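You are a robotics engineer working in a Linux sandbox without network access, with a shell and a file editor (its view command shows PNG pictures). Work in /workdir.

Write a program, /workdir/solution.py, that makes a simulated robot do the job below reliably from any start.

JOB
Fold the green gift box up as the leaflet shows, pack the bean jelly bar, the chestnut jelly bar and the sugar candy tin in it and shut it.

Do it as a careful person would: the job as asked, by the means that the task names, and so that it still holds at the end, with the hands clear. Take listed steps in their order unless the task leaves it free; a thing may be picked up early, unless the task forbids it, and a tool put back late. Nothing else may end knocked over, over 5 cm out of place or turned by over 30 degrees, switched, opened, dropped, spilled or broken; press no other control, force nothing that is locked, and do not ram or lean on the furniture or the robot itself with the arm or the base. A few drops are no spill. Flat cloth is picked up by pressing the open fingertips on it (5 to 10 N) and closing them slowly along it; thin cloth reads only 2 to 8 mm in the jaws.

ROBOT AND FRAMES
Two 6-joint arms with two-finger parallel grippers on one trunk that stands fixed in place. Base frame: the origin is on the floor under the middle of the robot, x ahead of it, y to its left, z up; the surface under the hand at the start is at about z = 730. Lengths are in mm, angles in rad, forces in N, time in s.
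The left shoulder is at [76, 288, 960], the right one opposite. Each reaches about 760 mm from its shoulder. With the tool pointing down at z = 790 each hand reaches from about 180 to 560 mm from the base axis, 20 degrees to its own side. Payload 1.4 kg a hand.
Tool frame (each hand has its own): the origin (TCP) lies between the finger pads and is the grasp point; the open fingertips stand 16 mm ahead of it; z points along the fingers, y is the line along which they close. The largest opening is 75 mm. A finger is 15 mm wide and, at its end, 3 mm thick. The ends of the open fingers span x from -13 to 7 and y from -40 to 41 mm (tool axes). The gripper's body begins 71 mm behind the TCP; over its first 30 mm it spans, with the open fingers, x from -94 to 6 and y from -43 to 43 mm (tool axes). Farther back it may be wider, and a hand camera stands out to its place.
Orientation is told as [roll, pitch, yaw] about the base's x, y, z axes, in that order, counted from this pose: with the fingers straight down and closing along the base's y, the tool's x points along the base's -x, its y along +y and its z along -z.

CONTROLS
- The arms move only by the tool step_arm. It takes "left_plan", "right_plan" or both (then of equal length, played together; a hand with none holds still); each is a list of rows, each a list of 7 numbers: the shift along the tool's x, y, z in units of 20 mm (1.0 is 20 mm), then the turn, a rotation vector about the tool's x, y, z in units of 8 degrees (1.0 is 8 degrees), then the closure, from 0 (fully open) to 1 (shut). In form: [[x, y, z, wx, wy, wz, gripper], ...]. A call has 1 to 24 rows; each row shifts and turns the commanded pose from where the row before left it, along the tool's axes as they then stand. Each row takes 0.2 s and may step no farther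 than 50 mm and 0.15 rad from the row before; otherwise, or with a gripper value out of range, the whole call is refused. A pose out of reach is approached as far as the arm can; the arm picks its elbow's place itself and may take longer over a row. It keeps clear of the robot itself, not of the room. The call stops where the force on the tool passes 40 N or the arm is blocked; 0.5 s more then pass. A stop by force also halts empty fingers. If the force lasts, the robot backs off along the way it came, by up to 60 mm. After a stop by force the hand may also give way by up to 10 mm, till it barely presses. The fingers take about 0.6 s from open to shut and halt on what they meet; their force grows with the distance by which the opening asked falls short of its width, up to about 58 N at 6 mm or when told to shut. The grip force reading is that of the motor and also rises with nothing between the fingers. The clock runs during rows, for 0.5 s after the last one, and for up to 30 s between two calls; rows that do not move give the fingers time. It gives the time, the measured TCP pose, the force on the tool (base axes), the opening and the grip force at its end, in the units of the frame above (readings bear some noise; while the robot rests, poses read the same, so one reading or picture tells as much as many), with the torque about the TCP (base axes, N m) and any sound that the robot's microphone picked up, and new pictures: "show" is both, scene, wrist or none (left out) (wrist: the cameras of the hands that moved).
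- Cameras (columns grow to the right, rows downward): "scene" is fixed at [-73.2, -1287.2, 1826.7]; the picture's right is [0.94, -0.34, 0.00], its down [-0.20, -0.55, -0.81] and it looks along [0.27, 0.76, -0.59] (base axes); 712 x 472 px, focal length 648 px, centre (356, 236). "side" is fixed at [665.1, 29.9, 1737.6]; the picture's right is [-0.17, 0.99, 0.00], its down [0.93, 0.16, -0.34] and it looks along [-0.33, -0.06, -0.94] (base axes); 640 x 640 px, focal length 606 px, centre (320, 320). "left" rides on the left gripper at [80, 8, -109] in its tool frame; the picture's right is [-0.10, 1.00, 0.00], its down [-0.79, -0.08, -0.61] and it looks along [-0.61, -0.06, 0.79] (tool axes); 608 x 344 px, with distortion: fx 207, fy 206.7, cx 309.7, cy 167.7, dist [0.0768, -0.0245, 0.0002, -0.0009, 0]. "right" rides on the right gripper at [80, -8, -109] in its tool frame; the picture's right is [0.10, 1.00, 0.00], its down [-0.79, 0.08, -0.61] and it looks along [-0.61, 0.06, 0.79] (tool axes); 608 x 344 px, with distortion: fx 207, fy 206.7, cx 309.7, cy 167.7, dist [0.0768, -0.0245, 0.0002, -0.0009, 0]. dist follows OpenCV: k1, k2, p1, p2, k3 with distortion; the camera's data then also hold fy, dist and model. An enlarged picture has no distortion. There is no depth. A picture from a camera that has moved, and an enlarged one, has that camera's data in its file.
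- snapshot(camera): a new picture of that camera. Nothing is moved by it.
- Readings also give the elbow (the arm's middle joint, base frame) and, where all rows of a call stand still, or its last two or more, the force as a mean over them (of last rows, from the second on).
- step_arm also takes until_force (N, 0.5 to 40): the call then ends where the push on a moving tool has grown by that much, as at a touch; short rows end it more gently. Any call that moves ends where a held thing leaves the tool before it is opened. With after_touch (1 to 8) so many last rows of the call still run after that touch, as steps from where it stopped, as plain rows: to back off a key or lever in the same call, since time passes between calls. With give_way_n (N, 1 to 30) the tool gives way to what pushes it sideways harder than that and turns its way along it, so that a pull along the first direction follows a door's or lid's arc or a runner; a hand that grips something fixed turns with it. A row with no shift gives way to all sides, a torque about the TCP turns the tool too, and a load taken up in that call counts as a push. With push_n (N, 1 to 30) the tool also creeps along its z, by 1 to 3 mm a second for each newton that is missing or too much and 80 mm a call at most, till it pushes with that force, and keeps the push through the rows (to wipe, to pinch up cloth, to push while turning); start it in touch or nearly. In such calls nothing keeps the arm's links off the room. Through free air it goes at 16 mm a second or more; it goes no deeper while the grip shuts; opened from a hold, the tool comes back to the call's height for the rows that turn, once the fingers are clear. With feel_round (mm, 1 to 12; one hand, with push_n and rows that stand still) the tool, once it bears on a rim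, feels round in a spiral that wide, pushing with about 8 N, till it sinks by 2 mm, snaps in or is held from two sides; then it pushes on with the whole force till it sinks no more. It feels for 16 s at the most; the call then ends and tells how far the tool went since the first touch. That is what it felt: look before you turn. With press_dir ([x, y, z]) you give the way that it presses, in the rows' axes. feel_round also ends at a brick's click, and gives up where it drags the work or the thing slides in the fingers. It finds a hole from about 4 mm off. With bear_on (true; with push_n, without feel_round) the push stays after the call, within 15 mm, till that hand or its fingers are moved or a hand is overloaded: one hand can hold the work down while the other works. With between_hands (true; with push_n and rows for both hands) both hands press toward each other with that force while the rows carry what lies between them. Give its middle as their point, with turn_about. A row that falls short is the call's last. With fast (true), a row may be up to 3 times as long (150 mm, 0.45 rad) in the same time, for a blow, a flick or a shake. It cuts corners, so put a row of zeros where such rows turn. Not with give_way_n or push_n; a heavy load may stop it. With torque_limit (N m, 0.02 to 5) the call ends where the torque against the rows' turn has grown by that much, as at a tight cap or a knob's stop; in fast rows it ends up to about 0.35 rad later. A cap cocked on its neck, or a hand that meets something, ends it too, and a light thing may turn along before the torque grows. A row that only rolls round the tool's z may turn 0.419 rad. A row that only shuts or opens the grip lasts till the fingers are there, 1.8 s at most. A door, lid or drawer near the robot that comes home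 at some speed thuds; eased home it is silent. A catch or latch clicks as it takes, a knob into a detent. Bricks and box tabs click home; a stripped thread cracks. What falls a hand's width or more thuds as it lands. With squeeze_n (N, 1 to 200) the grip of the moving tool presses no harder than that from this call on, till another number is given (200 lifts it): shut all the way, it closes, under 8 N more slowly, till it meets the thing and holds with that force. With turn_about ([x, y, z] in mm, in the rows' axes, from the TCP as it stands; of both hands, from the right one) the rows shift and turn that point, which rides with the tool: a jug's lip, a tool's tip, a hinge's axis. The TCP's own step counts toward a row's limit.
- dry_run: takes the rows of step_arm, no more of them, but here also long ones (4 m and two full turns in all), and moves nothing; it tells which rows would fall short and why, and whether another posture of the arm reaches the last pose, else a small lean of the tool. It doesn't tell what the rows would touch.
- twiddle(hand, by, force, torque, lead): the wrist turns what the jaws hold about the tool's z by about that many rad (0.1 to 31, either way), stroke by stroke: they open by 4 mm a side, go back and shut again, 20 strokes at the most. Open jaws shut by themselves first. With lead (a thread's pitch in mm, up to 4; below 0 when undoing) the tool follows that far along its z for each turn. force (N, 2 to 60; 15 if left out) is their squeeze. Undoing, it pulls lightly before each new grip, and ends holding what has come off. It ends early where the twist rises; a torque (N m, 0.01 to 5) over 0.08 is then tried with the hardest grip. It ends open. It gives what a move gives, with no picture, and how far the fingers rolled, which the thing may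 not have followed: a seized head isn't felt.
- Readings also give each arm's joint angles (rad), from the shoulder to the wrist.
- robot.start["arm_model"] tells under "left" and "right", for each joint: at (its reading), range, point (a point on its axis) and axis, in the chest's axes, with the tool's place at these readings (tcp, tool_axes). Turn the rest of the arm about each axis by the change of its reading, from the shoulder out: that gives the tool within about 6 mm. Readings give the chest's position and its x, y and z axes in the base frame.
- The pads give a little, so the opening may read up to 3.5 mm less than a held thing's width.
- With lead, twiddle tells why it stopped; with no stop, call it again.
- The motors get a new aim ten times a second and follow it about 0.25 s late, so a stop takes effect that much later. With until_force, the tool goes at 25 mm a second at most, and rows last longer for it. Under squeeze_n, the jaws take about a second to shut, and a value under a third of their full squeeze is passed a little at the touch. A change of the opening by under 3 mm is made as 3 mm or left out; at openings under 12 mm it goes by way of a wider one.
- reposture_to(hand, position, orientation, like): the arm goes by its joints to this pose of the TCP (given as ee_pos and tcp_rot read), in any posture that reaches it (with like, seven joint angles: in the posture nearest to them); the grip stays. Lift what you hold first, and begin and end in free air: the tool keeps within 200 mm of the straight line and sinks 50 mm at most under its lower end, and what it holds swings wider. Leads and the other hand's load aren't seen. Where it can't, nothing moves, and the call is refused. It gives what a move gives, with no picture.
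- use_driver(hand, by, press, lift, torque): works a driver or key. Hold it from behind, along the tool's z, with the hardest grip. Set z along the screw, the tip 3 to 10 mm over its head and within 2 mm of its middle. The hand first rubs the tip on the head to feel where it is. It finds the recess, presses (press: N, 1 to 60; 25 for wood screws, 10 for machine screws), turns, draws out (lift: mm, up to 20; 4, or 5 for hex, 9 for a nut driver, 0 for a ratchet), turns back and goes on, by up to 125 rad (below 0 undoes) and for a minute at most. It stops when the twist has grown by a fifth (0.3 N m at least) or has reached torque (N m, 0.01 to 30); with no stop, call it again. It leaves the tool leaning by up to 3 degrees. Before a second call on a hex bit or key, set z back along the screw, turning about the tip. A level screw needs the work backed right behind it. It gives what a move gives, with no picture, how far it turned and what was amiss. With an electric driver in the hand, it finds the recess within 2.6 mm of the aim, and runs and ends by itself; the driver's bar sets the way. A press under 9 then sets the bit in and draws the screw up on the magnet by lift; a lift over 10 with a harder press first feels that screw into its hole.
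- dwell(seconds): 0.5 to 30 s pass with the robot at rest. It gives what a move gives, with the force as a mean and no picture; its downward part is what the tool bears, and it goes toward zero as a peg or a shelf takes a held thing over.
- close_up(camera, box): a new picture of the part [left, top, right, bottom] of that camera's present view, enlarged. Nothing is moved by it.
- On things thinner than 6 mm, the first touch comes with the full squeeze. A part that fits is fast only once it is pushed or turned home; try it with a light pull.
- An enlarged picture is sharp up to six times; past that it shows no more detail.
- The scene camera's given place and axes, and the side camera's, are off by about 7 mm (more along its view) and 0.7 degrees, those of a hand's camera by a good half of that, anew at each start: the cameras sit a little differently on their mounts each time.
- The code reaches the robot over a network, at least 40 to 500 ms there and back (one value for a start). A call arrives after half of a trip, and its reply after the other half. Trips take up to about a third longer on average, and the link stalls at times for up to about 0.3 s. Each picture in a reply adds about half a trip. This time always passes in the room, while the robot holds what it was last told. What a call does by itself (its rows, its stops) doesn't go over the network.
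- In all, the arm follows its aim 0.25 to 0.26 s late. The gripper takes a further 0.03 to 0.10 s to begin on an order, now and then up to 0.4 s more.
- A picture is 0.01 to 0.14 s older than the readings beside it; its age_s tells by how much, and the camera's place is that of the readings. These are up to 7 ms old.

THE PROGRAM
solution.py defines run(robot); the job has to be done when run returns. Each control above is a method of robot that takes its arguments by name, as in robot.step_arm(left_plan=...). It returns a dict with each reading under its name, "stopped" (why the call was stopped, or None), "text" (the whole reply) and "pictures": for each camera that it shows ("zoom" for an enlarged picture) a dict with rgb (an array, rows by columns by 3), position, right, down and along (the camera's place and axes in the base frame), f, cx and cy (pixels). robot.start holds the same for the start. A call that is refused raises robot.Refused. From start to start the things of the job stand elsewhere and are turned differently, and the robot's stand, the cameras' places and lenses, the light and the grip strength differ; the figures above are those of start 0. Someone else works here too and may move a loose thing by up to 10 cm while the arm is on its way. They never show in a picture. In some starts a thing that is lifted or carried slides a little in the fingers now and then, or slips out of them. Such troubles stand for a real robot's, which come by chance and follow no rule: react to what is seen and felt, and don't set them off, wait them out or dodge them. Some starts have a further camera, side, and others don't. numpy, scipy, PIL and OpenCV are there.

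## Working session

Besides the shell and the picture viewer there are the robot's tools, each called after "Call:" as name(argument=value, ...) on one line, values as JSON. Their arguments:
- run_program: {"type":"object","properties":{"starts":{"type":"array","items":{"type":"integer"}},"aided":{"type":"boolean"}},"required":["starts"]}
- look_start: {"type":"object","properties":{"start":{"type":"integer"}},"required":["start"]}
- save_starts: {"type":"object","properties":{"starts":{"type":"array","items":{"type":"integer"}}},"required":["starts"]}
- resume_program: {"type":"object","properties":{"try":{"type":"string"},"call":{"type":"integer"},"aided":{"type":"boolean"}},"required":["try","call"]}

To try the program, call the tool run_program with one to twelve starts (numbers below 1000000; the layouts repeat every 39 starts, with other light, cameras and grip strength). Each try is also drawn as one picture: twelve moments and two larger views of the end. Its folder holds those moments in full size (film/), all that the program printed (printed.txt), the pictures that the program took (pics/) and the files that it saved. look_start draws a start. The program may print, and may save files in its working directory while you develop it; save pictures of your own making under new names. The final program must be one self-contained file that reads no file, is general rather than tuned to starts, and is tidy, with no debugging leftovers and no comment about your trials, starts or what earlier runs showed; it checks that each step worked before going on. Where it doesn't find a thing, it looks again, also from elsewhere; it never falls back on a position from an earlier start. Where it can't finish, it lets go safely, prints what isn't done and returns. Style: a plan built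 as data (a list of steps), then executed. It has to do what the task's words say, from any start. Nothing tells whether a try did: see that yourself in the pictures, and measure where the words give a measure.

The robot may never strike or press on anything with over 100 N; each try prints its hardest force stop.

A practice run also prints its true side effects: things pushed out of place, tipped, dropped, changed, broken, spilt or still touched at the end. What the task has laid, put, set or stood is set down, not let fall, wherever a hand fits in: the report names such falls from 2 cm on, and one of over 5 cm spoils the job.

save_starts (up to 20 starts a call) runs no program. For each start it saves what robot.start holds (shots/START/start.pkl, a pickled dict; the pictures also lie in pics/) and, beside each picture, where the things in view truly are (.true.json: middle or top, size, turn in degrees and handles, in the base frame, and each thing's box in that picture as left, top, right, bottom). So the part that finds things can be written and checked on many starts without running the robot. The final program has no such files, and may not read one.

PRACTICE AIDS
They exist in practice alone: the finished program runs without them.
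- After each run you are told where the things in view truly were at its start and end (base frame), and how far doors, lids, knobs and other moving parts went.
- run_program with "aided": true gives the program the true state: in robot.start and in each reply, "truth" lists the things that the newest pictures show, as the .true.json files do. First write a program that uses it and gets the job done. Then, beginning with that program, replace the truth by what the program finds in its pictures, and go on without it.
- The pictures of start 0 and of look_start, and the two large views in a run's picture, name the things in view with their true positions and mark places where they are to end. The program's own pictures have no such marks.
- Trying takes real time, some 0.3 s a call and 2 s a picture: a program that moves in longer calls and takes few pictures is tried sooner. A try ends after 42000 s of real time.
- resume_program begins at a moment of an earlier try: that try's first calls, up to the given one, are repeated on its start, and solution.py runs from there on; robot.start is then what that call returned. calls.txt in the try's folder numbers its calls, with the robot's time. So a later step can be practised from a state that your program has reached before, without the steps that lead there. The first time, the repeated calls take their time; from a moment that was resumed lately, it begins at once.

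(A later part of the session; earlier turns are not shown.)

```bash
cd /workdir && cat src/i_fold.py
```

```text
# ---------------------------------------------------------------- folding

# A line on the table in the bench frame, with the hand that works across it and how that hand is turned.
Line = namedtuple("Line", "hand point outward yaw tilt")
# A hand's path; steer, if given, yields it piece by piece, according to where the hand has got to.
Stroke = namedtuple("Stroke", "path speed hold steer", defaults=[0, None])


def underside(radius, fold):
    """A point under a flap that is folded so far, as out from its crease + up * 1j."""
    return (radius - 0.5j * CARD) * cis(fold) + 0.5j * CARD


def braced(pin, path):
    """The aims with which a pinning finger leans against the other hand's pushes."""
    return [pin._replace(force=pin.force - 0.55 * target.force * (1, 1, 0)) for target in path]


class Job(Packer):
    levelled = False

    def bent(self, name, least):
        return self.folds[name] >= least

    def stationed(self, index, tolerance):
        """Whether the box lies at that station, to within so many mm and half as many degrees."""
        offset = inverse(self.stations[index]) @ self.box
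        return np.hypot(offset[0, 3] / 2, offset[1, 3]) < tolerance and abs(yaw_of(offset)) < tolerance / 2

    def overhangs(self, line, length):
        """Whether an edge so far out from the line juts out over the table's."""
        return carry(self.bench, vec(*line.point, 0) + length * vec(*line.outward, 0))[0] < self.front

    def liftable(self, line, name, length):
        """Whether a finger can get under that flap."""
        return self.bent(name, 6) or self.overhangs(line, length)

    def lid_lifted(self):
        """Whether a finger can get under the lid's flap."""
        return carry(panel_frames(frame(), self.folds)["lid flap"], (241, 0, 0))[2] > 8

    def place(self, index, wall):
        """Bring the box nearer to that station: by the wall if it stands, else by its face."""
        poses = between(level(self.box), self.stations[index])
        if self.bent("right side", 70):
            self.alone(wall.hand, self.handling(wall, [[pose @ inverse(poses[0]) for pose in poses]]))
        else:
            poses = poses[:len(poses) // 2 + 1] if len(poses) > 9 else poses
            self.slide(poses)
        self.note_box(poses[-1])

    def slide(self, poses):
        """With a fingertip of each hand on the flat blank, slide and turn it through these poses."""
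        paths = {}
        for hand, spot in zip(HANDS, slide_spots(poses, self.front)):
            places = np.array([carry(pose, spot) for pose in poses]) - (0, 0, TABLE)
            drags = 2.2 * unit(np.gradient(places, axis=0) + 1e-6)
            paths[hand] = [self.rig.eased(hand, aim(WORLD, place, 0, (-5, 18 * HANDS[hand]), 0, drag + (0, 0, -5)))
                           for place, drag in zip(places, drags)]
        self.travel(**{hand: raised(path[0], 12) for hand, path in paths.items()})
        self.move(40, **{hand: [path[0]._replace(force=-5 * UP)] for hand, path in paths.items()})
        goals = {hand: self.rig.reached(hand).place + path[-1].place - path[0].place for hand, path in paths.items()}
        self.move(60, **paths)
        lags = {hand: np.clip(goal - self.rig.reached(hand).place, -15, 15) * (1, 1, 0) for hand, goal in goals.items()}
        self.move(30, **{hand: [path[-1]._replace(place=path[-1].place + lags[hand])] for hand, path in paths.items()})
        self.move(40, **{hand: [path[-1]._replace(force=-5 * UP), raised(path[-1], 12)] for hand, path in paths.items()})

    def work(self, hand, strokes, spot, shapes=(), press=18, before=0):
        """Pin the card at spot with the other hand while this one makes its strokes, so many of them before the pin is set."""
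        rig, holder = self.rig, OTHER[hand]
        strokes = [stroke._replace(path=[rig.eased(hand, target) for target in stroke.path]) for stroke in strokes]
        keys = [target for stroke in strokes for target in stroke.path[::2] + stroke.path[-1:]][:24]
        arm = [rig.bulk(hand, target) for target in keys]
        card = [blank_cloud(*shape) for shape in [(self.box, self.folds), *shapes][before:]]
        card += [] if self.leaflet is None else [carry(self.leaflet, LEAFLET)]
        place = carry(self.bench, (*spot, CARD)[:3])
        press = min(press, SHOULDER_TORQUE / np.linalg.norm(place[:2] - SHOULDERS[holder]))
        lift = 35 if before else 14
        pins = rig.postures(holder, place, -press * UP, np.vstack(arm + [points - lift * UP for points in (arm[0], arm[-1])] + card))
        pin = next((pin for pin in pins if not rig.collides({hand: keys, holder: [lifted(raised(pin, 0), lift)] + braced(pin, keys[1:])})), pins[0])
        touch, above = raised(pin, 0), lifted(raised(pin, 0), lift)
        self.travel(**{hand: strokes[0].path[0], holder: above})
        for k, (path, speed, hold, steer) in enumerate(strokes):
            if k == before:
                self.move(50, **{holder: [touch, pin]})
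            for piece in steer() if steer else [path]:
                counter = braced(pin, piece) if k >= before else [above] * len(piece)
                self.move(speed, **{hand: [rig.eased(hand, target) for target in piece], holder: counter})
            if hold:
                rig.wait(hold)
        self.move(50, **{holder: [touch, above]})

    def pad(self, line, place, lean, gap, force=0j, finger=1):
        """An aim for the outer (1) or inner (-1) finger pad; place and force are given as out from the line + up * 1j."""
        outward = vec(*line.outward, 0)
        side = finger * np.sign(rz(line.yaw)[:, 1] @ outward)
        return self.at(vec(*line.point, place.imag) + place.real * outward, line.yaw,
                       (lean * outward - line.tilt * rz(line.yaw)[:, 0])[:2], gap, force.real * outward + force.imag * UP, side)

    def heave(self, line, length, spot, angle, bite):
        """Pin a lying flap and lift the far edge of the blank by friction, so that the flap's crease takes a set."""
        jutting = self.overhangs(line, length)

        def pose(fold, inward, onward, clear=0.0):
            lean = 8 - 0.6 * fold
            force = complex(-inward, max(onward, 0) if jutting else onward) * cis(fold)
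            return self.pad(line, underside(length + clear, fold) - 7 * jutting * cis(90 - lean), lean, 64, force)

        load = 0.2 + 200 / length
        hinge = about(carry(self.bench, (*line.point, 0)), turn(self.bench[:3, :3] @ np.cross((*line.outward, 0), UP) * np.radians(angle)))
        self.work(line.hand, [
            Stroke([raised(pose(0, 0, 0, 6), 12), pose(0, 0, -3, 4), pose(0, bite + 1, -4), pose(0, bite, -3)], 40),
            Stroke([pose(fold, bite, load * min(1, fold / 13)) for fold in (0.3, 1, 3, *np.linspace(8, angle, 6))], 45),
            Stroke([pose(2 * angle / 3, bite, load), pose(angle / 3, bite, 0), pose(angle / 3, 0, 0), pose(angle / 3, 0, 0, 20)], 80),
        ], spot, [(hinge @ self.box, self.folds)])

    def alone(self, hand, strokes):
        """Make strokes with one hand while the other stays out of the way."""
        self.park(OTHER[hand])
        self.travel(**{hand: self.rig.eased(hand, strokes[0].path[0])})
        for path, speed, hold, _ in strokes:
            self.move(speed, **{hand: [self.rig.eased(hand, target) for target in path]})
            if hold:
                self.rig.wait(hold)

    def handling(self, wall, legs, follow=1.0):
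        """Strokes that pinch a standing wall, take it through each leg's motions and let go."""
        def pose(motion, gap, height=20):
            target = self.pad(wall, height * 1j, 0, gap, finger=0)
            return target._replace(place=carry(motion, target.place), axes=turn(follow * rotvec(motion[:3, :3])) @ target.axes)

        still, shut, last = frame(), CARD - 2.2, legs[-1][-1]
        return ([Stroke([pose(still, 44, 55), pose(still, 44), pose(still, shut)], 50, 0.5)]
                + [Stroke([pose(motion, shut) for motion in leg], 60, 0.5) for leg in legs]
                + [Stroke([pose(last, 30), pose(last, 30, 60)], 70)])

    def rock(self, wall, name, spot, angle, follow=0.7):
        """Tip the box by a standing wall over the crease of a flap that stays down, so that the crease takes a set."""
        pivot, axis = carry(self.box, PANELS[name][1]), -self.box[:3, :3] @ np.radians(PANELS[name][2])
        legs = [[about(pivot, turn(tip * axis)) for tip in tips] for tips in (np.linspace(0, angle, 6), np.linspace(angle, 5, 4))]
        self.work(wall.hand, self.handling(wall, legs, follow), spot, [(legs[0][-1] @ self.box, self.folds)], 14)

    def sweep(self, line, name, length, torque, spot, end, hold=0, scoop=15, gap=64):
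        """Put a finger, leaning by scoop, under a flap that stands off the table and fold the flap to end."""
        aloft = name == "lid flap" and self.folds[name] < 15
        start, overlap, floor = 18 if aloft else self.folds[name], max(13, length / 8), 3.5
        if self.overhangs(line, length):
            scoop, floor = 25, -12
        elif start < 11 and length < 50:
            end, hold = 52, 0  # with so little hold on the flap, it is only loosened further

        def pose(fold, clear=0.0, load=1.0, ground=floor, climb=0.0):
            """The edge clings to the pad till the flap is steep; only then can the finger slide down on it."""
            lean = np.interp(fold, (20, 75), (scoop, 15))
            lever = np.interp(fold, (75 - lean, 90 - lean), (length, length - overlap))
            slant = cis(max(fold, 90 - lean))
            first, most = (min((underside(length, part).imag - ground) / slant.imag, overlap) for part in (start, fold))
            depth = min(most, np.interp(fold + scoop, (65, 90), (max(first, length / 8), overlap)))
            rise = min(80 - fold, lean + 5) if fold < 90 - lean else 90 - fold + climb
            force = load * torque / (lever * cis(fold + rise).imag)
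            return self.pad(line, underside(length, fold) - depth * slant + clear, lean, gap, -force * cis(-rise))

        def miss(target):
            offset = self.bench[:3, :3].T @ (carry(self.rig.tool(line.hand), target.point) - target.place)
            return complex(offset[:2] @ line.outward, offset[2])

        def steer():
            ground = floor + 0.5 + (np.clip(miss(entry).imag, -3, 4) if grounded else 0)
            fold, load, climb, folds = start, 0.9, 0.0, np.arange(start, 181, 2)
            for _ in range(16):
                goal = min(end, fold + 20)
                yield [pose(part, 0, load, ground, climb) for part in (fold + 3, (fold + goal) / 2, goal)]
                fold = min(folds, key=lambda part: abs(miss(pose(part, 0, 0, ground))))
                load = np.clip(load + (goal - fold) * min(length, 60) ** 2 / (1500 * torque), 0.2, 1.8)
                radius = abs(miss(self.pad(line, 0.5j * CARD, 0, gap)))
                climb = np.interp(radius, (17, 21.5), (30, 0))  # a finger that slides to the crease is turned back toward the edge
                if fold > end - 4:
                    break

        back, away, entry = min(end, 100), scoop * 2 / 3, pose(start, 0 if aloft else 6, 0)
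        grounded = floor > 0 and entry.place[2] < TABLE + 4
        self.work(line.hand, [
            Stroke([raised(pose(start, away + 2, 0), 14), raised(pose(start, away, 0), floor + 5), raised(entry, floor + 5),
                    raised(entry, floor + 4), entry._replace(force=-2 * grounded * UP)], 40),
            Stroke([pose(fold) for fold in np.linspace(start, end, 20)], max(30, length / 3), hold, steer),
            Stroke([pose(fold, 0, load) for fold, load in zip(np.linspace(end, back, 4), (0.5, 0.4, 0.3, 0.2))]
                   + [pose(back - 25, 8, 0), raised(pose(back - 25, 12, 0), length + 15)], 60),
        ], spot, [(self.box, {**self.folds, "back wall": 0, name: fold}) for fold in (min(end, 90), end)], before=int(aloft))

    def tuck(self, hand, name, spot, end, hold=0):
        """Swing a standing ear inward, pushing low on it with the flat or the back of the shut fingers."""
        u, v = np.sign(PANELS[name][1][:2])
        upright = {**self.folds, PANELS[name][0]: 86}

        def pose(most, fold, clear=0.0, force=1.1):
            T = inverse(self.bench) @ panel_frames(self.box, {**upright, name: fold})[name]
            outward = unit(vec(*-T[:2, 2], 0))
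            yaw = -u * np.clip(v * (fold - 90), 0, most)
            back, flat = rz(yaw).T[:2]
            place = carry(T, (u * 94, v * 94, 0)) + outward * (7 * abs(outward @ back) + 3.5 * abs(outward @ flat) + clear)
            return self.at(place, yaw, (3 * outward + 12 * (outward @ flat) * flat)[:2], 0, -force * outward)

        start = self.folds[name]
        most = max((65, 55, 45, 35), key=lambda most: min(1.5, *(self.rig.room(hand, pose(most, fold)) for fold in (start, end))))
        self.work(hand, [
            Stroke([pose(most, start - 15, 12, 0)] + [pose(most, fold) for fold in np.linspace(start, end, 17)], 40, hold),
            Stroke([pose(most, end - 20, 0, 0.7), pose(most, 100, 0, 0), pose(most, 80, 4, 0), raised(pose(most, 80, 6, 0), 60)], 60),
        ], spot, [(self.box, {**self.folds, name: end})], 14)

    def roll(self, line, spot):
        """Raise the front wall, bend the inner wall over it with one finger and pinch it home against the other."""
        wall, bend = self.folds["front wall"], self.folds["wall top"] + self.folds["inner wall"]

        def pose(wall, bend, push, clear=0.0):
            way, top = wall + bend, underside(40.9, wall)
            lean = np.interp(way, (60, 130, 180, 210), (35, 20, 18, 0))
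            edge = 40.9 * cis(wall) + 6.9 * cis(wall + min(0.8 * bend, 90)) + underside(39.4, way)
            tip = edge - min(13, edge.imag - 3) * cis(max(way, 101 - lean)) + np.interp(way, (120, 180), (3, 0)) + clear
            gap = np.interp(bend, (0, 30, 80, 120), (-6, 10, 6, 0)) + (top - tip).real / cis(lean).real
            force = push * cis(90 + max(way, 90))
            return self.pad(line, tip, lean, max(gap, 0), complex(min(force.real, 0), force.imag), -1)

        def astride(gap, outer=CARD / 2, force=0j):
            return self.pad(line, outer - gap + 9j, 0, gap, force, -1)

        over = [(90, 12, 2.5), (90, 26, 4.5), (90, 45, 5.2), (90, 60, 5.6), (90, 75, 6), (90, 90, 7)]
        down = [(86, 75, 3.5), (88, 90, 6), (88, 100, 7), (89, 115, 7.5), (90, 130, 8.5)]
        if bend < 45:
            passes = [[(fold, bend, 1) for fold in np.linspace(wall + 12, 90, 8)] + [stage for stage in over if stage[1] > bend],
                      [(86, 70, 2), (80, 50, 0)]]
        else:
            down = [stage for stage in down if stage[1] >= min(bend + 15, 130)]
            passes = [np.linspace((wall, bend, 0.5), (down[0][0], down[0][1] - 10, 4), 6)]
        paths = [[pose(*stage) for stage in stages] for stages in (*passes, down)]
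        paths[0][:0] = pose(wall, bend, 0, 12), pose(wall, bend, 0)
        paths[-1] += astride(28, force=-8j), astride(24, force=-2j)
        self.rig.clicks = 0
        self.work(line.hand, list(map(Stroke, paths, (40, 30, 25))), spot,
                  [(self.box, {**self.folds, "front wall": 90, "wall top": top, "inner wall": 0}) for top in (45, 90)])
        self.park(OTHER[line.hand])
        self.move(20, **{line.hand: [astride(6, -0.5)] * 8 + [astride(26, 6.5)]})
        self.seat(line, False)

    def seat(self, line, afresh=True):
        """Pinch the rolled wall while the other hand presses on its crown, then open the pinch: the tabs click home."""
        rig, hand, presser = self.rig, line.hand, OTHER[line.hand]
        pinch, wide = (self.pad(line._replace(point=(45, line.point[1])), outer - gap + 14j, 0, gap, 0j, -1)
                       for gap, outer in ((6, -0.5), (26, 6.5)))
        place = carry(self.bench, (np.clip(self.front + 24 - self.bench[0, 3], -62, -25), 56, 46))
        force = min(20, SHOULDER_TORQUE / np.linalg.norm(place[:2] - SHOULDERS[presser]))
        presses = rig.postures(presser, place, -force * UP, np.vstack([rig.bulk(hand, target) for target in (pinch, raised(wide, 56))]))
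        press = next((press for press in presses if not rig.collides({hand: [pinch] * 2, presser: [raised(press, 58), press]})), presses[0])
        if afresh:
            self.park(presser)
            self.travel(**{hand: raised(wide, 56)})
        self.move(40, **{hand: [wide, pinch, pinch]})
        if rig.gap(hand) < 7:
            raise Halted("the rolled wall is not in the jaws")
        self.travel(**{presser: raised(press, 58)})
        for _ in range(4):
            self.move(40, {"squeeze_n": 6}, **{hand: [pinch] * 3})
            self.move(40, **{presser: [raised(press, 0), press, press]})
            self.move(40, **{hand: [pinch._replace(force=-10 * UP)] * 4})
            self.move(40, {"squeeze_n": 200}, **{hand: [pinch, wide]})
            if rig.clicks:
                break
            self.move(40, **{presser: [raised(press, 52)]})
        if rig.clicks:
            homes = {hand: rig.eased(hand, self.at((45, 52, 45), 0, (0, 0), 0, -22 * UP)), presser: press._replace(place=place - 2 * self.bench[:3, 1])}
            self.move(60, **{hand: [raised(wide, 55), raised(homes[hand], 55)], presser: [raised(press, 52), raised(homes[presser], 52)]})
            self.move(40, **{hand: [raised(home, 0), home] for hand, home in homes.items()})
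            rig.wait(6)
        self.move(60, **{hand: [raised(target, 0), raised(target, 60)] for hand, target in rig.aims.items()})

    def rolled(self):
        return self.folds["front wall"] > 70 and self.folds["wall top"] + self.folds["inner wall"] > 135

    def shut(self, line):
        """Lower the lid with one finger while the next backs the box; the other hand pins the box, then tucks the flap in."""
        rig, hand, helper = self.rig, line.hand, OTHER[line.hand]
        wall, lid, flap = (self.folds[name] for name in ("back wall", "lid", "lid flap"))

        def on_lid(wall, lid, push, clear=0.0):
            way = wall + lid
            overlap, slant = np.interp(way, (50, 80, 135), (16, 20, 48.7)), cis(max(way, 68))
            tip = 40.8 * cis(wall) + underside(108.7, way) - overlap * slant + np.interp(way, (120, 155), (3, 0))
            return self.pad(line, tip + clear, 37, 68, push * slant * cis(108), -1)

        def astride(lid, push, backing=0.0):
            target = self.pad(line, 2.3 + 30j, 34 - 0.9 * (lid - 66), 68, complex(-backing, -push))
            return through(target, self.pad(line, -57 + 30j, 0, 0).place)

        def on_flap(lid, fold, push, clear=0.0):
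            way = 90 + lid + fold
            tip = 40.8j + 108.7 * cis(90 + lid) + underside(24.5, way) - (clear + 1.5) * cis(way + 90)
            return self.pad(line, tip, -52, 0, push * cis(way + 95), 0)

        def pin(push=0.0):
            return self.pad(line, -114.5 + 45j, -42, 0, push + 0.7 - 15j, 0)

        def lid_height():
            return carry(rig.tool(hand), swing[0].point)[2] - TABLE

        swing = ([on_lid(wall, lid, 0, 20)] + [on_lid(fold, lid + 5, 1.3) for fold in np.linspace(wall, 90, 7)]
                 + [on_lid(90, fold, 3.2) for fold in np.linspace(lid + 12, 63, 9)])
        self.travel(**{hand: swing[0], helper: raised(pin(), 58)})
        self.folds.update({"back wall": 50, "lid": 45})  # as the lid will stand if it springs back
        self.move(30, **{helper: [raised(pin(), 0), pin()]})
        self.move(55, **{hand: swing, helper: [pin(np.linalg.norm(target.force[:2])) for target in swing]})
        aside = [raised(pin(), 47), self.pad(line, -144 + 52j, -52, 0, 0j, 0), self.pad(line, -142 + 90j, -52, 0, 0j, 0), on_flap(62, flap, 0, 6)]
        self.move(40, **{hand: [astride(62, 1.6)] * 4, helper: aside})
        firm = np.interp(flap, (52, 75), (5, 3.9))
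        for part in ([(62, flap, 0.6), (62, flap + 8, 1.5), (62, 80, 0.6 * firm), (62, 92, 0.85 * firm)],
                     [(62, 102, 0.95 * firm)], [(63, 110, firm)], [(69, 108, 0.95 * firm), (76, 104, 0.9 * firm)]):
            trim = np.clip((rig.aims[helper].place - rig.reached(helper).place)[2], -9, 5)
            targets = [lifted(on_flap(*stage), trim) for stage in part]
            self.move(15, **{helper: targets, hand: [astride(stage[0], np.interp(stage[0], (62, 69), (0.8, 3.5)), 0.85 * np.linalg.norm(target.force[:2]))
                                                     for stage, target in zip(part, targets)]})
        self.move(20, **{helper: [on_flap(76, 95, 0), on_flap(74, 80, 0, 25)], hand: [astride(79, 4)] * 2})
        for push in (4.5, 5, 6, 7):
            if not 48.5 < lid_height() < 58:
                break
            self.move(20, **{hand: [astride(79, push)]})
        if lid_height() < 52:
            rig.wait(10)
        self.move(20, **{hand: [astride(79, 2), astride(79, 0), astride(70, 0)]})
        self.move(40, **{hand: [self.pad(line, 8 + 75j, 20, 68), self.pad(line, 130 + 110j, 20, 68)]})

    def level_lid(self, hand):
        """Press the lid down with one finger till the other rests on the front wall."""
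        press = self.at((0, 48.5, 45), 0, (0, 0), 11, -7 * UP)
        self.alone(hand, [Stroke([raised(press, 90), raised(press, 0), press], 30, 20), Stroke([raised(press, 0), raised(press, 70)], 20)])
        self.levelled = True

    def lowered(self, least):
        return self.folds["back wall"] + self.folds["lid"] > least

    def is_shut(self):
        return self.levelled and self.lowered(174)
```

```bash
cd /workdir && cat src/j_plan.py && cat runs/092_start121/log.txt | cut -c1-260 | sed -n 1,200p | tail -70
```

```text
# ---------------------------------------------------------------- the plan
# In the bench frame the box's left side is the far one, its right side the near one, and the lid lies to the right.

# After its action the box is measured from above that y, with guesses at how the folds have changed.
# A step that is not vital is passed over once its tries are spent.
Step = namedtuple("Step", "title done action y guesses tries vital", defaults=[None, (), 4, True])

FAR_SIDE = (Line("left", (81.5, 25), (1, 0), -90, 15), "left side", 41.2)
NEAR_SIDE = (Line("right", (-81.5, -25), (-1, 0), 90, 20), "right side", 41.2)
FAR_WING = (Line("right", (77, -170), (1, 0), 90, 15), "left lid wing", 33)
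NEAR_WING = (Line("left", (-77, -156), (-1, 0), -90, 20), "right lid wing", 33)
FLAP = (Line("right", (28, -208.7), (0, -1), 0, 0), "lid flap", 32.6)
BACK_WALL = (Line("right", (15, -59.2), (0, -1), 0, 0), "back wall", 149.5)
FRONT_WALL = Line("left", (0, 59.1), (0, 1), 0, 0)
HANDLE = Line("left", (-82, 20), (-1, 0), -90, 15)


def anywhere(name, low, high):
    return [{name: angle} for angle in range(low, high + 1, 4)]


ROLLED = [{"front wall": wall, "wall top": bend / 2, "inner wall": bend / 2}
          for wall, bend in [(90, 180), (90, 160), *product(range(10, 91, 10), range(0, 141, 20))]]
RAISED = [{"back wall": wall, "lid": lid} for wall, lid in product(range(0, 57, 4), range(0, 37, 6))]
CLOSED = [{"back wall": wall, "lid": lid} for wall, lid in product(range(88, 29, -6), range(94, -1, -7))]
FIND_SWEETS = [Step(f"find the {name}", call("knows", name), call("seek", name)) for name in SWEETS]


def tidy(station):
    return FIND_SWEETS + [Step(f"set the {name} aside", call("lies_ready", name, station), call("set_aside", name, station),
                               tries=5, vital=False) for name in SWEETS]


def lay(station, tolerance):
    return Step("lay the box within reach", call("stationed", station, tolerance), call("place", station, HANDLE),
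                -45, tries=7, vital=False)


def loosen(flap, action, y):
    return Step(f"loosen the {flap[1]}", call("liftable", *flap), action, y, anywhere(flap[1], 0, 24), 6, False)


def fold(name, least, action, y):
    guesses = anywhere(name, -20 * ("ear" in name), 116)
    if "side" in name:
        guesses = [{**guess, name.replace("side", "front ear"): ear, name.replace("side", "back ear"): ear}
                   for guess in guesses for ear in (0, -10, -20, 88)]
    return Step(f"fold the {name}", call("bent", name, least), action, y, guesses, 6)


def ears(end, least, hand, spot, angle):
    return [fold(f"{side} {end} ear", least, call("tuck", hand, f"{side} {end} ear", spot, angle, 6), 0) for side in HANDS]


def touch_up(*steps):
    return [step._replace(tries=2, vital=False) for step in steps]


# A back ear that stands open lies over the back wall and keeps it down.
CLOSE_EARS = touch_up(*ears("back", 83, "left", (0, -170), 160))

# Each stage is a list of steps; the first of them that is not done is the next to be taken.
PLAN = [
    [Step("find the box", call("surveyed"), call("survey"))],
    [*tidy(0), lay(0, 10)],
    [*tidy(0), lay(0, 14),
     loosen(FAR_SIDE, call("heave", Line("right", (81.5, -12), (-1, 0), 90, 20), 204.2, (107, 12), 46, 7), 0),
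     fold("left side", 78, call("sweep", *FAR_SIDE, 135, (0, -25), 148, 8), 0),
     loosen(NEAR_SIDE, call("rock", Line("left", (83, 25), (1, 0), -90, 25), "right side", (-103, -25), 54, 0.9), 0),
     fold("right side", 78, call("sweep", *NEAR_SIDE, 135, (0, 25), 148, 8), 0)],
    [*tidy(0), lay(0, 14), *ears("front", 72, "left", (0, -80), 148), *ears("back", 72, "right", (0, 85), 157)],
    [*tidy(0), lay(0, 14),
     Step("loosen the front wall", call("bent", "front wall", 5),
          call("rock", Line("right", (-82, -19), (-1, 0), 90, 30), "front wall", (-10, 76), 46), 0, anywhere("front wall", 0, 32)),
     *touch_up(fold("left side", 82, call("sweep", *FAR_SIDE, 55, (0, -35), 100), 0),
               fold("right side", 82, call("sweep", *NEAR_SIDE, 55, (0, 35), 100), 0)),
     Step("roll the front wall in", call("rolled"), call("roll", FRONT_WALL, (0, -45)), 0, ROLLED),
     Step("seat the tabs", call("seated"), call("seat", FRONT_WALL), 0, ROLLED)],
    [*tidy(1), lay(1, 6)],
    [*tidy(1), lay(1, 14),
     loosen(FAR_WING, call("heave", Line("left", (77, -156), (-1, 0), -90, 25), 187, (97, -182), 48, 6), -90),
     loosen(NEAR_WING, call("rock", Line("left", (53, -55.8), (0, 1), 0, 0), "right lid wing", (-94, -172), 56, 1), -90),
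     fold("left lid wing", 88, call("sweep", *FAR_WING, 110, (-30, -125), 156, 8), -90),
     fold("right lid wing", 88, call("sweep", *NEAR_WING, 110, (15, -194), 152, 8), -90)],
    [*tidy(1), lay(1, 14), *CLOSE_EARS,
     Step("loosen the back wall", call("lid_lifted"),
          call("rock", Line("left", (-82, 18), (-1, 0), -90, 30), "back wall", (-5, -75), 48), -90, RAISED),
     fold("lid flap", 52, call("sweep", *FLAP, 115, (-22, -152), 119, 3, 55, 40), -90)],
    [*tidy(2), lay(2, 14),
     fold("back wall", 25, call("sweep", *BACK_WALL, 200, (-10, 10), 86, 3, 45, 35), 0)._replace(guesses=RAISED)],
    [*FIND_SWEETS, lay(2, 22),
     *(Step(f"pack the {name}", call("packed", name), call("pack", name), 0, tries=7) for name in SWEETS)],
    [Step("shut the box", call("lowered", 164), call("shut", Line("right", (0, -59.2), (0, -1), 0, 0)), 0, CLOSED, 6),
     Step("press the lid home", call("is_shut"), call("level_lid", "left"), 0, CLOSED)],
]


def attempt(job, action):
    """Whether the action ran to its end; if it is cut short, the hands are taken away."""
    try:
        action(job)
    except Halted:
        job.let_go()
        return False
    return True


def take(job, step):
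    """Act, then measure the result."""
    attempt(job, step.action)
    for _ in range(3):
        if step.y is None or attempt(job, call("watch", step.y, step.guesses)):
            break


def complete(job, stage):
    """Work through a stage; returns the step that could not be done, if there is one."""
    tries = Counter()
    while True:
        step = next((step for step in stage if (step.vital or tries[step.title] < step.tries) and not step.done(job)), None)
        if step is None or tries[step.title] == step.tries:
            return step
        tries[step.title] += 1
        take(job, step)


def run(robot):
    job = Job(robot)
    failed = next(filter(None, (complete(job, stage) for stage in PLAN)), None)
    job.let_go()
    print(f"Not done: could not {failed.title}, nor do what follows." if failed else "The box is folded, packed and shut.")
      . 180 l at [ -82. -119.   13.] aim [ -81. -118.   13.] f[0. 0. 0.] F[-0.  0.  1.] g0 | r at [78. -2. 18.] aim [80. -0. 17.] f[0. 0. 0.] F[0. 0. 0.] g0
      . 181 r at [79. -3.  1.] aim [80. -0.  3.] f[  0.   0. -14.] F[-1.  2. 16.] g0
      . 183 l at [-29. -57.  17.] aim [-28. -54.  15.] f[ 1. -1. -0.] F[ 0. -1.  1.] g0 | r at [79. -3.  1.] aim [80. -0.  3.] f[ -0.   1. -14.] F[ 1. -2. 15.] g0
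      . 185 l at [-74. -46.  61.] aim [-73. -47.  60.] f[0. 0. 0.] F[-1.  1. -2.] g0 | r at [79. -3.  1.] aim [80. -0.  3.] f[  0.   0. -14.] F[ 0. -0. 14.] g0
      . 186 r at [79. -2. 15.] aim [80. -0. 17.] f[0. 0. 0.] F[ 1.  1. -1.] g0
  look 189 732/60 [398.  78.] -80 d[-7. -0.]-0 t0 LS78 LFE88 LBE-6 RS82 RFE85 RBE-10
> fold the left back ear @189 t475
      . 191 r at [ 81. 113.  14.] aim [ 84. 116.  13.] f[0. 0. 0.] F[-0.  0.  1.] g0 | l at [-86.  -1.  17.] aim [-85.  -0.  17.] f[0. 0. 0.] F[0. 0. 0.] g0
      . 192 l at [-88.  -6.   0.] aim [-85.  -0.   3.] f[  0.   0. -14.] F[-0. -1. 15.] g0
      . 194 r at [20. 65. 17.] aim [23. 63. 15.] f[-0.  1.  0.] F[ 1. -1. -0.] g0 | l at [-88.  -6.   1.] aim [-85.  -0.   3.] f[  0.  -1. -14.] F[-1.  1. 14.] g0
      . 196 r at [73. 45. 59.] aim [74. 47. 60.] f[0. 0. 0.] F[-1. -0. -0.] g0 | l at [-89.  -5.   1.] aim [-85.  -0.   3.] f[  0.   0. -14.] F[-0. -0. 15.] g0
      . 197 l at [-84.   2.  19.] aim [-85.  -0.  17.] f[0. 0. 0.] F[ 0.  0. -1.] g0
  look 200 748/91 [398.  77.] -80 d[-8. -1.]-0 t0 LS77 LFE88 LBE92 RS82 RFE85 RBE-10
> fold the right back ear @200 t512
      . 202 r at [  80. -121.   13.] aim [  81. -118.   13.] f[0. 0. 0.] F[ 2. -1.  1.] g0 | l at [-86.  -1.  18.] aim [-85.  -0.  17.] f[0. 0. 0.] F[-0.  0.  1.] g0
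      . 203 l at [-88.  -0.   1.] aim [-85.  -0.   3.] f[  0.   0. -14.] F[ 1.  0. 15.] g0
      . 205 r at [ 21. -65.  16.] aim [ 24. -59.  15.] f[-0. -1. -0.] F[ 3. -2.  0.] g0 | l at [-87.  -0.   2.] aim [-85.  -0.   3.] f[  0.   1. -14.] F[-1. -2. 14.] g0
      . 207 r at [ 71. -49.  58.] aim [ 73. -47.  60.] f[0. 0. 0.] F[-0.  1. -2.] g0 | l at [-87.  -1.   2.] aim [-85.  -0.   3.] f[  0.   0. -14.] F[-1. -1. 15.] g0
      . 208 l at [-84.   0.  17.] aim [-85.  -0.  17.] f[0. 0. 0.] F[-0.  1. -1.] g0
  look 211 771/97 [398.  77.] -80 d[-8. -1.]-0 t0 LS77 LFE88 LBE92 RS82 RFE85 RBE95
> loosen the front wall @211 t546
      . 213 r at [ 17. -85.  55.] aim [ 19. -82.  55.] f[0. 0. 0.] F[1. 0. 1.] g45 | l at [-76. -11.  18.] aim [-76. -10.  17.] f[0. 0. 0.] F[-1. -1.  1.] g0
      . 214 l at [-79. -11.  -0.] aim [-76. -10.   3.] f[  0.   0. -14.] F[ 0. -0. 15.] g0
      . 215 r at [ 16. -83.  19.] aim [ 19. -82.  20.] f[0. 0. 0.] F[ 0. -0.  1.] g2 | l at [-78. -12.  -0.] aim [-76. -10.   3.] f[  0.   0. -14.] F[ 0. -0. 14.] g0
      . 217 r at [ -7. -82.  62.] aim [-18. -82.  70.] f[0. 0. 0.] F[ 5. -2. -3.] g2 | l at [-78. -12.  -0.] aim [-76. -10.   3.] f[  0.   0. -14.] F[-0.  0. 15.] g0
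      . 219 r at [ 16. -82.  25.] aim [ 17. -82.  27.] f[0. 0. 0.] F[-4.  3. -2.] g2 | l at [-78. -12.  -0.] aim [-76. -10.   3.] f[  0.   0. -14.] F[ 0. -1. 15.] g0
      . 221 r at [ 12. -83.  66.] aim [ 14. -82.  66.] f[0. 0. 0.] F[-1.  1. -1.] g30 | l at [-78. -12.  -0.] aim [-76. -10.   3.] f[  0.   0. -14.] F[ 0.  0. 15.] g0
      . 222 l at [-76. -10.  19.] aim [-76. -10.  17.] f[0. 0. 0.] F[ 0.  1. -2.] g0
  look 225 759/88 [397.  77.] -81 d[-8. -0.]0 t0 FW11 LS77 LFE88 LBE93 RS86 RFE85 RBE95
> fold the left side @225 t587
      . 227 l at [-26.  99.  28.] aim [-25. 101.  29.] f[0. 0. 0.] F[-3. -7.  1.] g64 | r at [33. -3. 17.] aim [35. -0. 17.] f[0. 0. 0.] F[-0. -0. -0.] g0
      . 228 r at [34. -7.  1.] aim [35. -0.  3.] f[  0.   0. -13.] F[ 1. -0. 15.] g0
      . 229 l at [-26.  94.  27.] aim [-25.  95.  29.] f[0. 0. 0.] F[ 1.  3. -1.] g64 | r at [34. -7.  1.] aim [35. -0.  3.] f[  0.   0. -13.] F[ 1. -0. 16.] g0
      . 230 l at [-26.  80.  29.] aim [-25.  79.  30.] f[ 0. -2. -0.] F[ 1.  3. -1.] g64 | r at [35. -6.  1.] aim [35. -0.  3.] f[  0.   1. -13.] F[ 1. -2. 15.] g0
      . 231 l at [-25. 103.  57.] aim [-25. 102.  56.] f[0. 0. 0.] F[ 0.  0. -0.] g64 | r at [33. -8.  1.] aim [35. -0.  3.] f[  0.   0. -13.] F[ 0.  0. 16.] g0
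      . 232 r at [32. -4. 17.] aim [35. -0. 17.] f[0. 0. 0.] F[ 0.  0. -0.] g0
  look 235 760/157 [398.  77.] -81 d[-7. -1.]0 t0 FW11 LS87 LFE88 LBE91 RS86 RFE85 RBE95
> roll the front wall in @235 t612
      . 237 l at [-154.   -2.    5.] aim [-155.   -0.    4.] f[0. 0. 0.] F[-1. -2.  2.] g0 | r at [43. -3. 17.] aim [45. -0. 17.] f[0. 0. 0.] F[ 1. -1.  1.] g0
      . 238 r at [44. -7.  0.] aim [45. -0.  3.] f[ -0.   0. -14.] F[ 0. -1. 15.] g0
      . 240 l at [-28.   0.  39.] aim [-26.  -0.  46.] f[-0.  0. -7.] F[ 1. -0.  6.] g40 | r at [44. -7.  0.] aim [45. -0.  3.] f[ -0.   0. -14.] F[ 0. -0. 16.] g0
      . 241 l at [-52.   0.  69.] aim [-49.  -0.  69.] f[0. 0. 0.] F[ 1.  3. -1.] g29 | r at [44. -7.  0.] aim [45. -0.  3.] f[ -0.   0. -14.] F[ 1.  0. 15.] g0
      . 242 l at [-38.  -0.   4.] aim [-37.  -0.   9.] f[-0.  0. -2.] F[-1. -0. -0.] g25 | r at [44. -7.  0.] aim [45. -0.  3.] f[ -0.   0. -14.] F[ 1.  0. 16.] g0
   !! 243 stopped in row 10 (left hand): the held thing left the tool; the commanded pose is now the measured one
      . 244 r at [44.  1. 19.] aim [45. -0. 17.] f[0. 0. 0.] F[-0.  0. -1.] g0
      . 247 l at [-39.   0.  10.] aim [-40.  -0.   9.] f[0. 0. 0.] F[-1. -2. -0.] g26
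      . 248 l at [-53.  44.  14.] aim [-53.  45.  14.] f[0. 0. 0.] F[ 0.  0. -1.] g9
      . 250 r at [-57. -62.  59.] aim [-56. -62.  58.] f[0. 0. 0.] F[ 1. -0. -0.] g0
      . 251 l at [-53.  44.  14.] aim [-53.  45.  14.] f[0. 0. 0.] F[-0.  0. -1.] g9
   !! 252 stopped in row 11 (right hand): the arm was blocked; the commanded pose is now the measured one
   HALT 252 stopped in row 11 (right hand): the arm was blocked; the commanded pose is now the measured one
      . 253 l at [-60.  50.  67.] aim [-59.  47.  70.] f[0. 0. 0.] F[ 0.  1. -2.] g17 | r at [-61. -64.  61.] aim [-65. -59.  70.] f[0. 0. 0.] F[ 0.  1. -0.] g9
  look 259 614/224 [444.  96.] -78 d[-9.  0.]0 t0 FW52 WT57(53) IW58(65) LS87 LFE88 LBE91 RS88 RFE85 RBE95
> lay the box within reach @259 t683
      . 262 l at [-21. -83.  55.] aim [-20. -82.  55.] f[0. 0. 0.] F[-0. -0.  1.] g43
      . 263 l at [-21. -83.  18.] aim [-20. -82.  20.] f[0. 0. 0.] F[ 0. -1. -0.] g2
      . 265 l at [ -10. -143.   19.] aim [ -10. -144.   20.] f[0. 0. 0.] F[ 0.  2. -1.] g2
      . 267 l at [ -10. -143.   60.] aim [ -10. -144.   60.] f[0. 0. 0.] F[-0. -0. -2.] g30
  look 270 687/109 [386.  77.] -76 d[-9.  1.]0 t0 FW52 WT56(53) IW59(65) LS86 LFE88 LBE91 RS87 RFE85 RBE94
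> roll the front wall in @270 t712
      . 272 l at [-66.  -0.  46.] aim [-66.  -0.  45.] f[0. 0. 0.] F[-1.  1.  1.] g22 | r at [45. -1. 17.] aim [45. -0. 17.] f[0. 0. 0.] F[-0.  0.  1.] g0
      . 273 r at [46. -4.  0.] aim [45. -0.  3.] f[ -0.   0. -14.] F[ 0. -1. 16.] g0
      . 274 l at [-38.  -1.  42.] aim [-29.  -0.  31.] f[-0.  0. -3.] F[-3. -1. 10.] g31 | r at [45. -4.  0.] aim [45. -0.  3.] f[ -0.   0. -14.] F[ 0. -1. 15.] g0
      . 275 l at [-40.  -1.  41.] aim [-37.  -0.   9.] f[-0.  0. -2.] F[-3. -0. 17.] g27 | r at [45. -4.  0.] aim [45. -0.  3.] f[ -0.   0. -14.] F[-0. -1. 15.] g0
      . 276 r at [44. -0. 16.] aim [45. -0. 17.] f[0. 0. 0.] F[ 0.  1. -1.] g0
      . 278 l at [-36.   1.  40.] aim [-40.  -0.   9.] f[0. 0. 0.] F[-3. -1. 14.] g25
      . 279 l at [-46.  19.  40.] aim [-53.  45.  14.] f[0. 0. 0.] F[ 1. -3. 11.] g17
      . 281 r at [-56. -62.  58.] aim [-56. -62.  58.] f[0. 0. 0.] F[-0. -0.  0.] g0
      . 282 l at [-48.  19.  41.] aim [-53.  45.  14.] f[0. 0. 0.] F[-0. -3. 11.] g17
      . 283 r at [-57. -68.  47.] aim [-56. -62.  46.] f[ -0.   0. -13.] F[ 3. -2. 16.] g0
```

```bash
cd /workdir && sed -n '200,400p' runs/092_start121/log.txt | grep -v '^      \. ' | cut -c1-220; ls runs/092_start121 | head -80; cat w.sh
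```

```text
  look 305 675/188 [400.  85.] -76 d[-7. -1.]-0 t0 FW50 WT48(24) IW52(77) LS87 LFE86 LBE92 RS86 RFE85 RBE94
> lay the box within reach @305 t804
  look 316 742/108 [385.  78.] -76 d[-8.  0.]0 t0 FW50 WT44(24) IW56(76) LS86 LFE86 LBE92 RS87 RFE85 RBE94
> roll the front wall in @316 t833
   !! 321 stopped in row 10 (left hand): the held thing left the tool; the commanded pose is now the measured one
  look 354 703/199 [420.  85.] -76 d[-7. -1.]-0 t0 FW50 WT46(24) IW54(77) LS87 LFE86 LBE92 RS86 RFE84 RBE94
> lay the box within reach @354 t931
  look 365 723/104 [386.  77.] -76 d[-8. -0.]0 t0 FW50 WT41(24) IW59(76) LS86 LFE55(87) LBE92 RS87 RFE84 RBE94
> roll the front wall in @365 t959
   !! 383 stopped in row 5 (right hand): the force on the tool passed its limit at 40 N (the readings are from after the stop); the commanded pose is now the measured one
  look 403 691/195 [415.  84.] -76 d[-8. -1.]-0 t0 FW51 WT45(24) IW53(77) LS87 LFE57(87) LBE92 RS87 RFE86 RBE94
> lay the box within reach @403 t1055
  look 414 721/104 [386.  76.] -76 d[-9.  0.]0 t0 FW50 WT42(24) IW58(76) LS86 LFE55(87) LBE92 RS87 RFE85 RBE94
FAILED roll the front wall in
END @414 t1083
  zoom 416 ([395.0, 76.0, 732.0], -76.0, 0) RBE94 RS86 RFE86 IW76 WT24 FW52 LBE91 LS85 LFE87
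  zoom 418 ([395.0, 76.0, 732.0], -76.0, 0) RBE94 RS86 RFE86 IW76 WT24 FW52 LBE91 LS85 LFE87
calls.txt
ck_000.pkl
ck_026.pkl
ck_038.pkl
ck_048.pkl
ck_059.pkl
ck_071.pkl
ck_081.pkl
ck_090.pkl
ck_101.pkl
ck_127.pkl
ck_141.pkl
ck_167.pkl
ck_178.pkl
ck_189.pkl
ck_200.pkl
ck_211.pkl
ck_225.pkl
ck_235.pkl
ck_259.pkl
ck_270.pkl
ck_305.pkl
ck_316.pkl
ck_354.pkl
ck_365.pkl
ck_403.pkl
ck_414.pkl
film
film.png
log.txt
look_030.jpg
look_038.jpg
look_041.jpg
look_048.jpg
look_052.jpg
look_059.jpg
look_063.jpg
look_071.jpg
look_081.jpg
look_090.jpg
look_101.jpg
look_127.jpg
look_141.jpg
look_167.jpg
look_178.jpg
look_189.jpg
look_200.jpg
look_211.jpg
look_225.jpg
look_235.jpg
look_259.jpg
look_270.jpg
look_305.jpg
look_316.jpg
look_354.jpg
look_365.jpg
look_403.jpg
look_414.jpg
look_416.jpg
look_418.jpg
pics
printed.txt
solution.py
v_081.pkl
v_090.pkl
v_101.pkl
v_127.pkl
v_141.pkl
v_167.pkl
v_178.pkl
v_189.pkl
v_200.pkl
v_211.pkl
v_225.pkl
v_235.pkl
v_259.pkl
v_270.pkl
v_305.pkl
v_316.pkl
v_354.pkl
#!/bin/bash
# w.sh cols width n1 n2 ... : montage of look_N.jpg of the latest run (or $R)
d=${R:-$(ls -d runs/* | tail -1)}; c=$1; w=$2; shift; shift
python3 - $d $c $w "$@" <<'PY'
import sys,glob,cv2,numpy as np
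d,c,w=sys.argv[1],int(sys.argv[2]),int(sys.argv[3])
fs=[f'{d}/look_{int(n):03d}.jpg' for n in sys.argv[4:]] or sorted(glob.glob(d+'/look_*.jpg'))
ims=[]
for f in fs:
    i=cv2.imread(f);ims+=np.hsplit(i,i.shape[1]//816) if i.shape[1]%816==0 else [i]
ims=[cv2.resize(i,(w,int(w*.69)),interpolation=cv2.INTER_AREA) for i in ims]
while len(ims)%c: ims.append(ims[0]*0)
cv2.imwrite('tmp/a.png',np.vstack([np.hstack(ims[i:i+c]) for i in range(0,len(ims),c)]))
PY
```

```bash
cd /workdir && grep -v '^      \. ' runs/092_start128/log.txt | cut -c1-220 | tail -60
```

```text
> fold the right side @187 t457
  look 213 565/123 [348.  82.] -72 d[ 2. -2.]-1 t0 LS86 RS86 RFE-14 RBE-12 RW20
> fold the left front ear @213 t525
  look 224 640/65 [348.  82.] -71 d[ 2. -2.]-0 t0 LS79 LFE88 RS87 RFE-13 RBE-12 RW21
> fold the right front ear @224 t561
  look 235 701/58 [348.  83.] -71 d[ 2. -1.]-0 t0 LS79 LFE88 RS82 RFE84 RBE-13 RW21
> fold the left back ear @235 t597
  look 246 714/93 [348.  82.] -72 d[ 2. -2.]-1 t0 LS77 LFE88 LBE95 RS82 RFE85 RBE-13 RW21
> fold the right back ear @246 t633
  look 258 719/101 [348.  83.] -71 d[ 1. -2.]-0 t0 LS77 LFE87 LBE94 RS84 RFE85 RBE93 RW21
> loosen the front wall @258 t668
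  look 272 742/110 [348.  83.] -72 d[ 2. -2.]-1 t0 FW11 LS77 LFE87 LBE94 RS87 RFE85 RBE93 RW21
> fold the left side @272 t706
  look 282 658/150 [348.  84.] -72 d[ 2. -1.]-1 t0 FW11 LS86 LFE87 LBE92 RS88 RFE85 RBE93 RW21
> roll the front wall in @282 t732
   !! 289 stopped in row 23 (left hand): the held thing left the tool; the commanded pose is now the measured one
  look 322 660/172 [400.  97.] -71 d[ 4. -2.]-0 t0 FW89 WT80(77) IW80(102) LS91 LFE85(90) LBE93 RS91 RFE85(90) RBE94 RW19
> lay the box within reach @322 t846
  look 333 616/106 [352.  79.] -75 d[ 1. -1.]-0 t0 FW89 WT80(77) IW80(102) LS90 LFE85(90) LBE94 RS90 RFE85(90) RBE94 RW19
> seat the tabs @333 t881
   !! 343 heard: click, click
  look 350 612/140 [354.  76.] -74 d[ 2. -1.]-0 t0 FW89 WT50(89) IW50(90) LS90 LFE85(90) LBE95(92) RS89 RFE85(90) RBE93 RW20
> lay the box within reach @350 t932
  look 361 581/153 [418.  92.] -103 d[ 2. -1.]-1 t0 FW89 WT90 IW90 LS90 LFE90 LBE92 RS90 RFE90 RBE93 RW20
> loosen the left lid wing @361 t961
  look 371 573/113 [419.  92.] -103 d[ 1. -1.]0 t0 FW90 WT90 IW90 LS90 LFE90 LBE93 LW15 RS89 RFE90 RBE92 RW24(27)
> fold the left lid wing @371 t993
  look 388 570/125 [420.  92.] -103 d[ 2. -1.]0 t0 FW90 WT90 IW90 LS90 LFE90 LBE92 LW97 RS89 RFE90 RBE92 RW25
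> fold the right lid wing @388 t1040
  look 406 555/175 [420.  92.] -103 d[ 2. -1.]0 t0 FW89 WT90 IW90 LS90 LFE90 LBE93 LW98 RS90 RFE90 RBE93 RW98
> loosen the back wall @406 t1091
  look 420 644/158 [419.  91.] -103 d[ 2. -2.]-1 t0 FW89 WT90 IW90 BW11 LS90 LFE90 LBE94 LW96 RS90 RFE90 RBE94 RW98
> fold the lid flap @420 t1135
  look 432 645/196 [419. 122.] -101 d[ 1. -1.]0 t0 FW90 WT90 IW90 BW11 LS91 LFE90 LBE94 LW95 RS90 RFE90 RBE93 RW98
> lay the box within reach @432 t1172
  look 443 634/159 [417.  95.] -102 d[ 2. -1.]-0 t0 FW89 WT90 IW90 BW11 LS91 LFE90 LBE92 LW95 RS90 RFE90 RBE93 RW98
> fold the lid flap @443 t1202
  look 455 651/184 [418. 125.] -101 d[ 2. -1.]-0 t0 FW90 WT90 IW90 BW11 LS91 LFE90 LBE93 LW95 RS90 RFE90 RBE93 RW98
> lay the box within reach @455 t1236
  look 466 633/167 [417.  96.] -102 d[ 2. -1.]-0 t0 FW89 WT90 IW90 BW11 LS91 LFE90 LBE91 LW95 RS90 RFE90 RBE92 RW98
> fold the lid flap @466 t1266
  look 478 659/176 [418. 125.] -101 d[ 1. -1.]-0 t0 FW90 WT90 IW90 BW11 LS91 LFE90 LBE93 LW95 RS90 RFE90 RBE93 RW98
> lay the box within reach @478 t1300
  look 489 624/162 [416.  96.] -102 d[ 1. -1.]-0 t0 FW89 WT90 IW90 BW11 LS91 LFE90 LBE92 LW95 RS90 RFE90 RBE92 RW98
> fold the lid flap @489 t1329
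  look 501 661/174 [418. 127.] -102 d[ 2. -1.]-1 t0 FW90 WT90 IW90 BW11 LS91 LFE90 LBE93 LW95 RS90 RFE90 RBE93 RW98
> lay the box within reach @501 t1363
  look 512 632/151 [417.  95.] -102 d[ 2. -1.]-0 t0 FW89 WT90 IW90 BW11 LS91 LFE90 LBE92 LW95 RS90 RFE90 RBE93 RW98
> fold the lid flap @512 t1392
  look 524 673/161 [417. 126.] -102 d[ 1. -0.]-1 t0 FW90 WT90 IW90 BW11 LS91 LFE90 LBE93 LW95 RS90 RFE90 RBE93 RW98
> lay the box within reach @524 t1425
  look 535 626/165 [415.  95.] -102 d[ 1. -1.]-0 t0 FW89 WT90 IW90 BW11 LS90 LFE90 LBE92 LW95 RS90 RFE90 RBE92 RW98
> fold the lid flap @535 t1454
  look 547 656/181 [417. 126.] -101 d[ 2. -1.]-0 t0 FW90 WT90 IW90 BW11 FLAP3(0) LS91 LFE90 LBE93 LW95 RS91 RFE90 RBE93 RW98
> lay the box within reach @547 t1488
  look 558 632/161 [417.  95.] -102 d[ 1. -1.]-0 t0 FW89 WT90 IW90 BW11 FLAP3(0) LS90 LFE90 LBE93 LW95 RS90 RFE90 RBE93 RW98
FAILED fold the lid flap
END @558 t1523
  zoom 560 ([416.0, 96.0, 731.0], 258.0, 0) LBE92 RS90 FW89 RFE90 WT89 IW90 RBE92 LW95 RW98
  zoom 562 ([416.0, 96.0, 731.0], 258.0, 0) LBE92 RS90 FW89 RFE90 WT89 IW90 BW13 LW95 RW98
```

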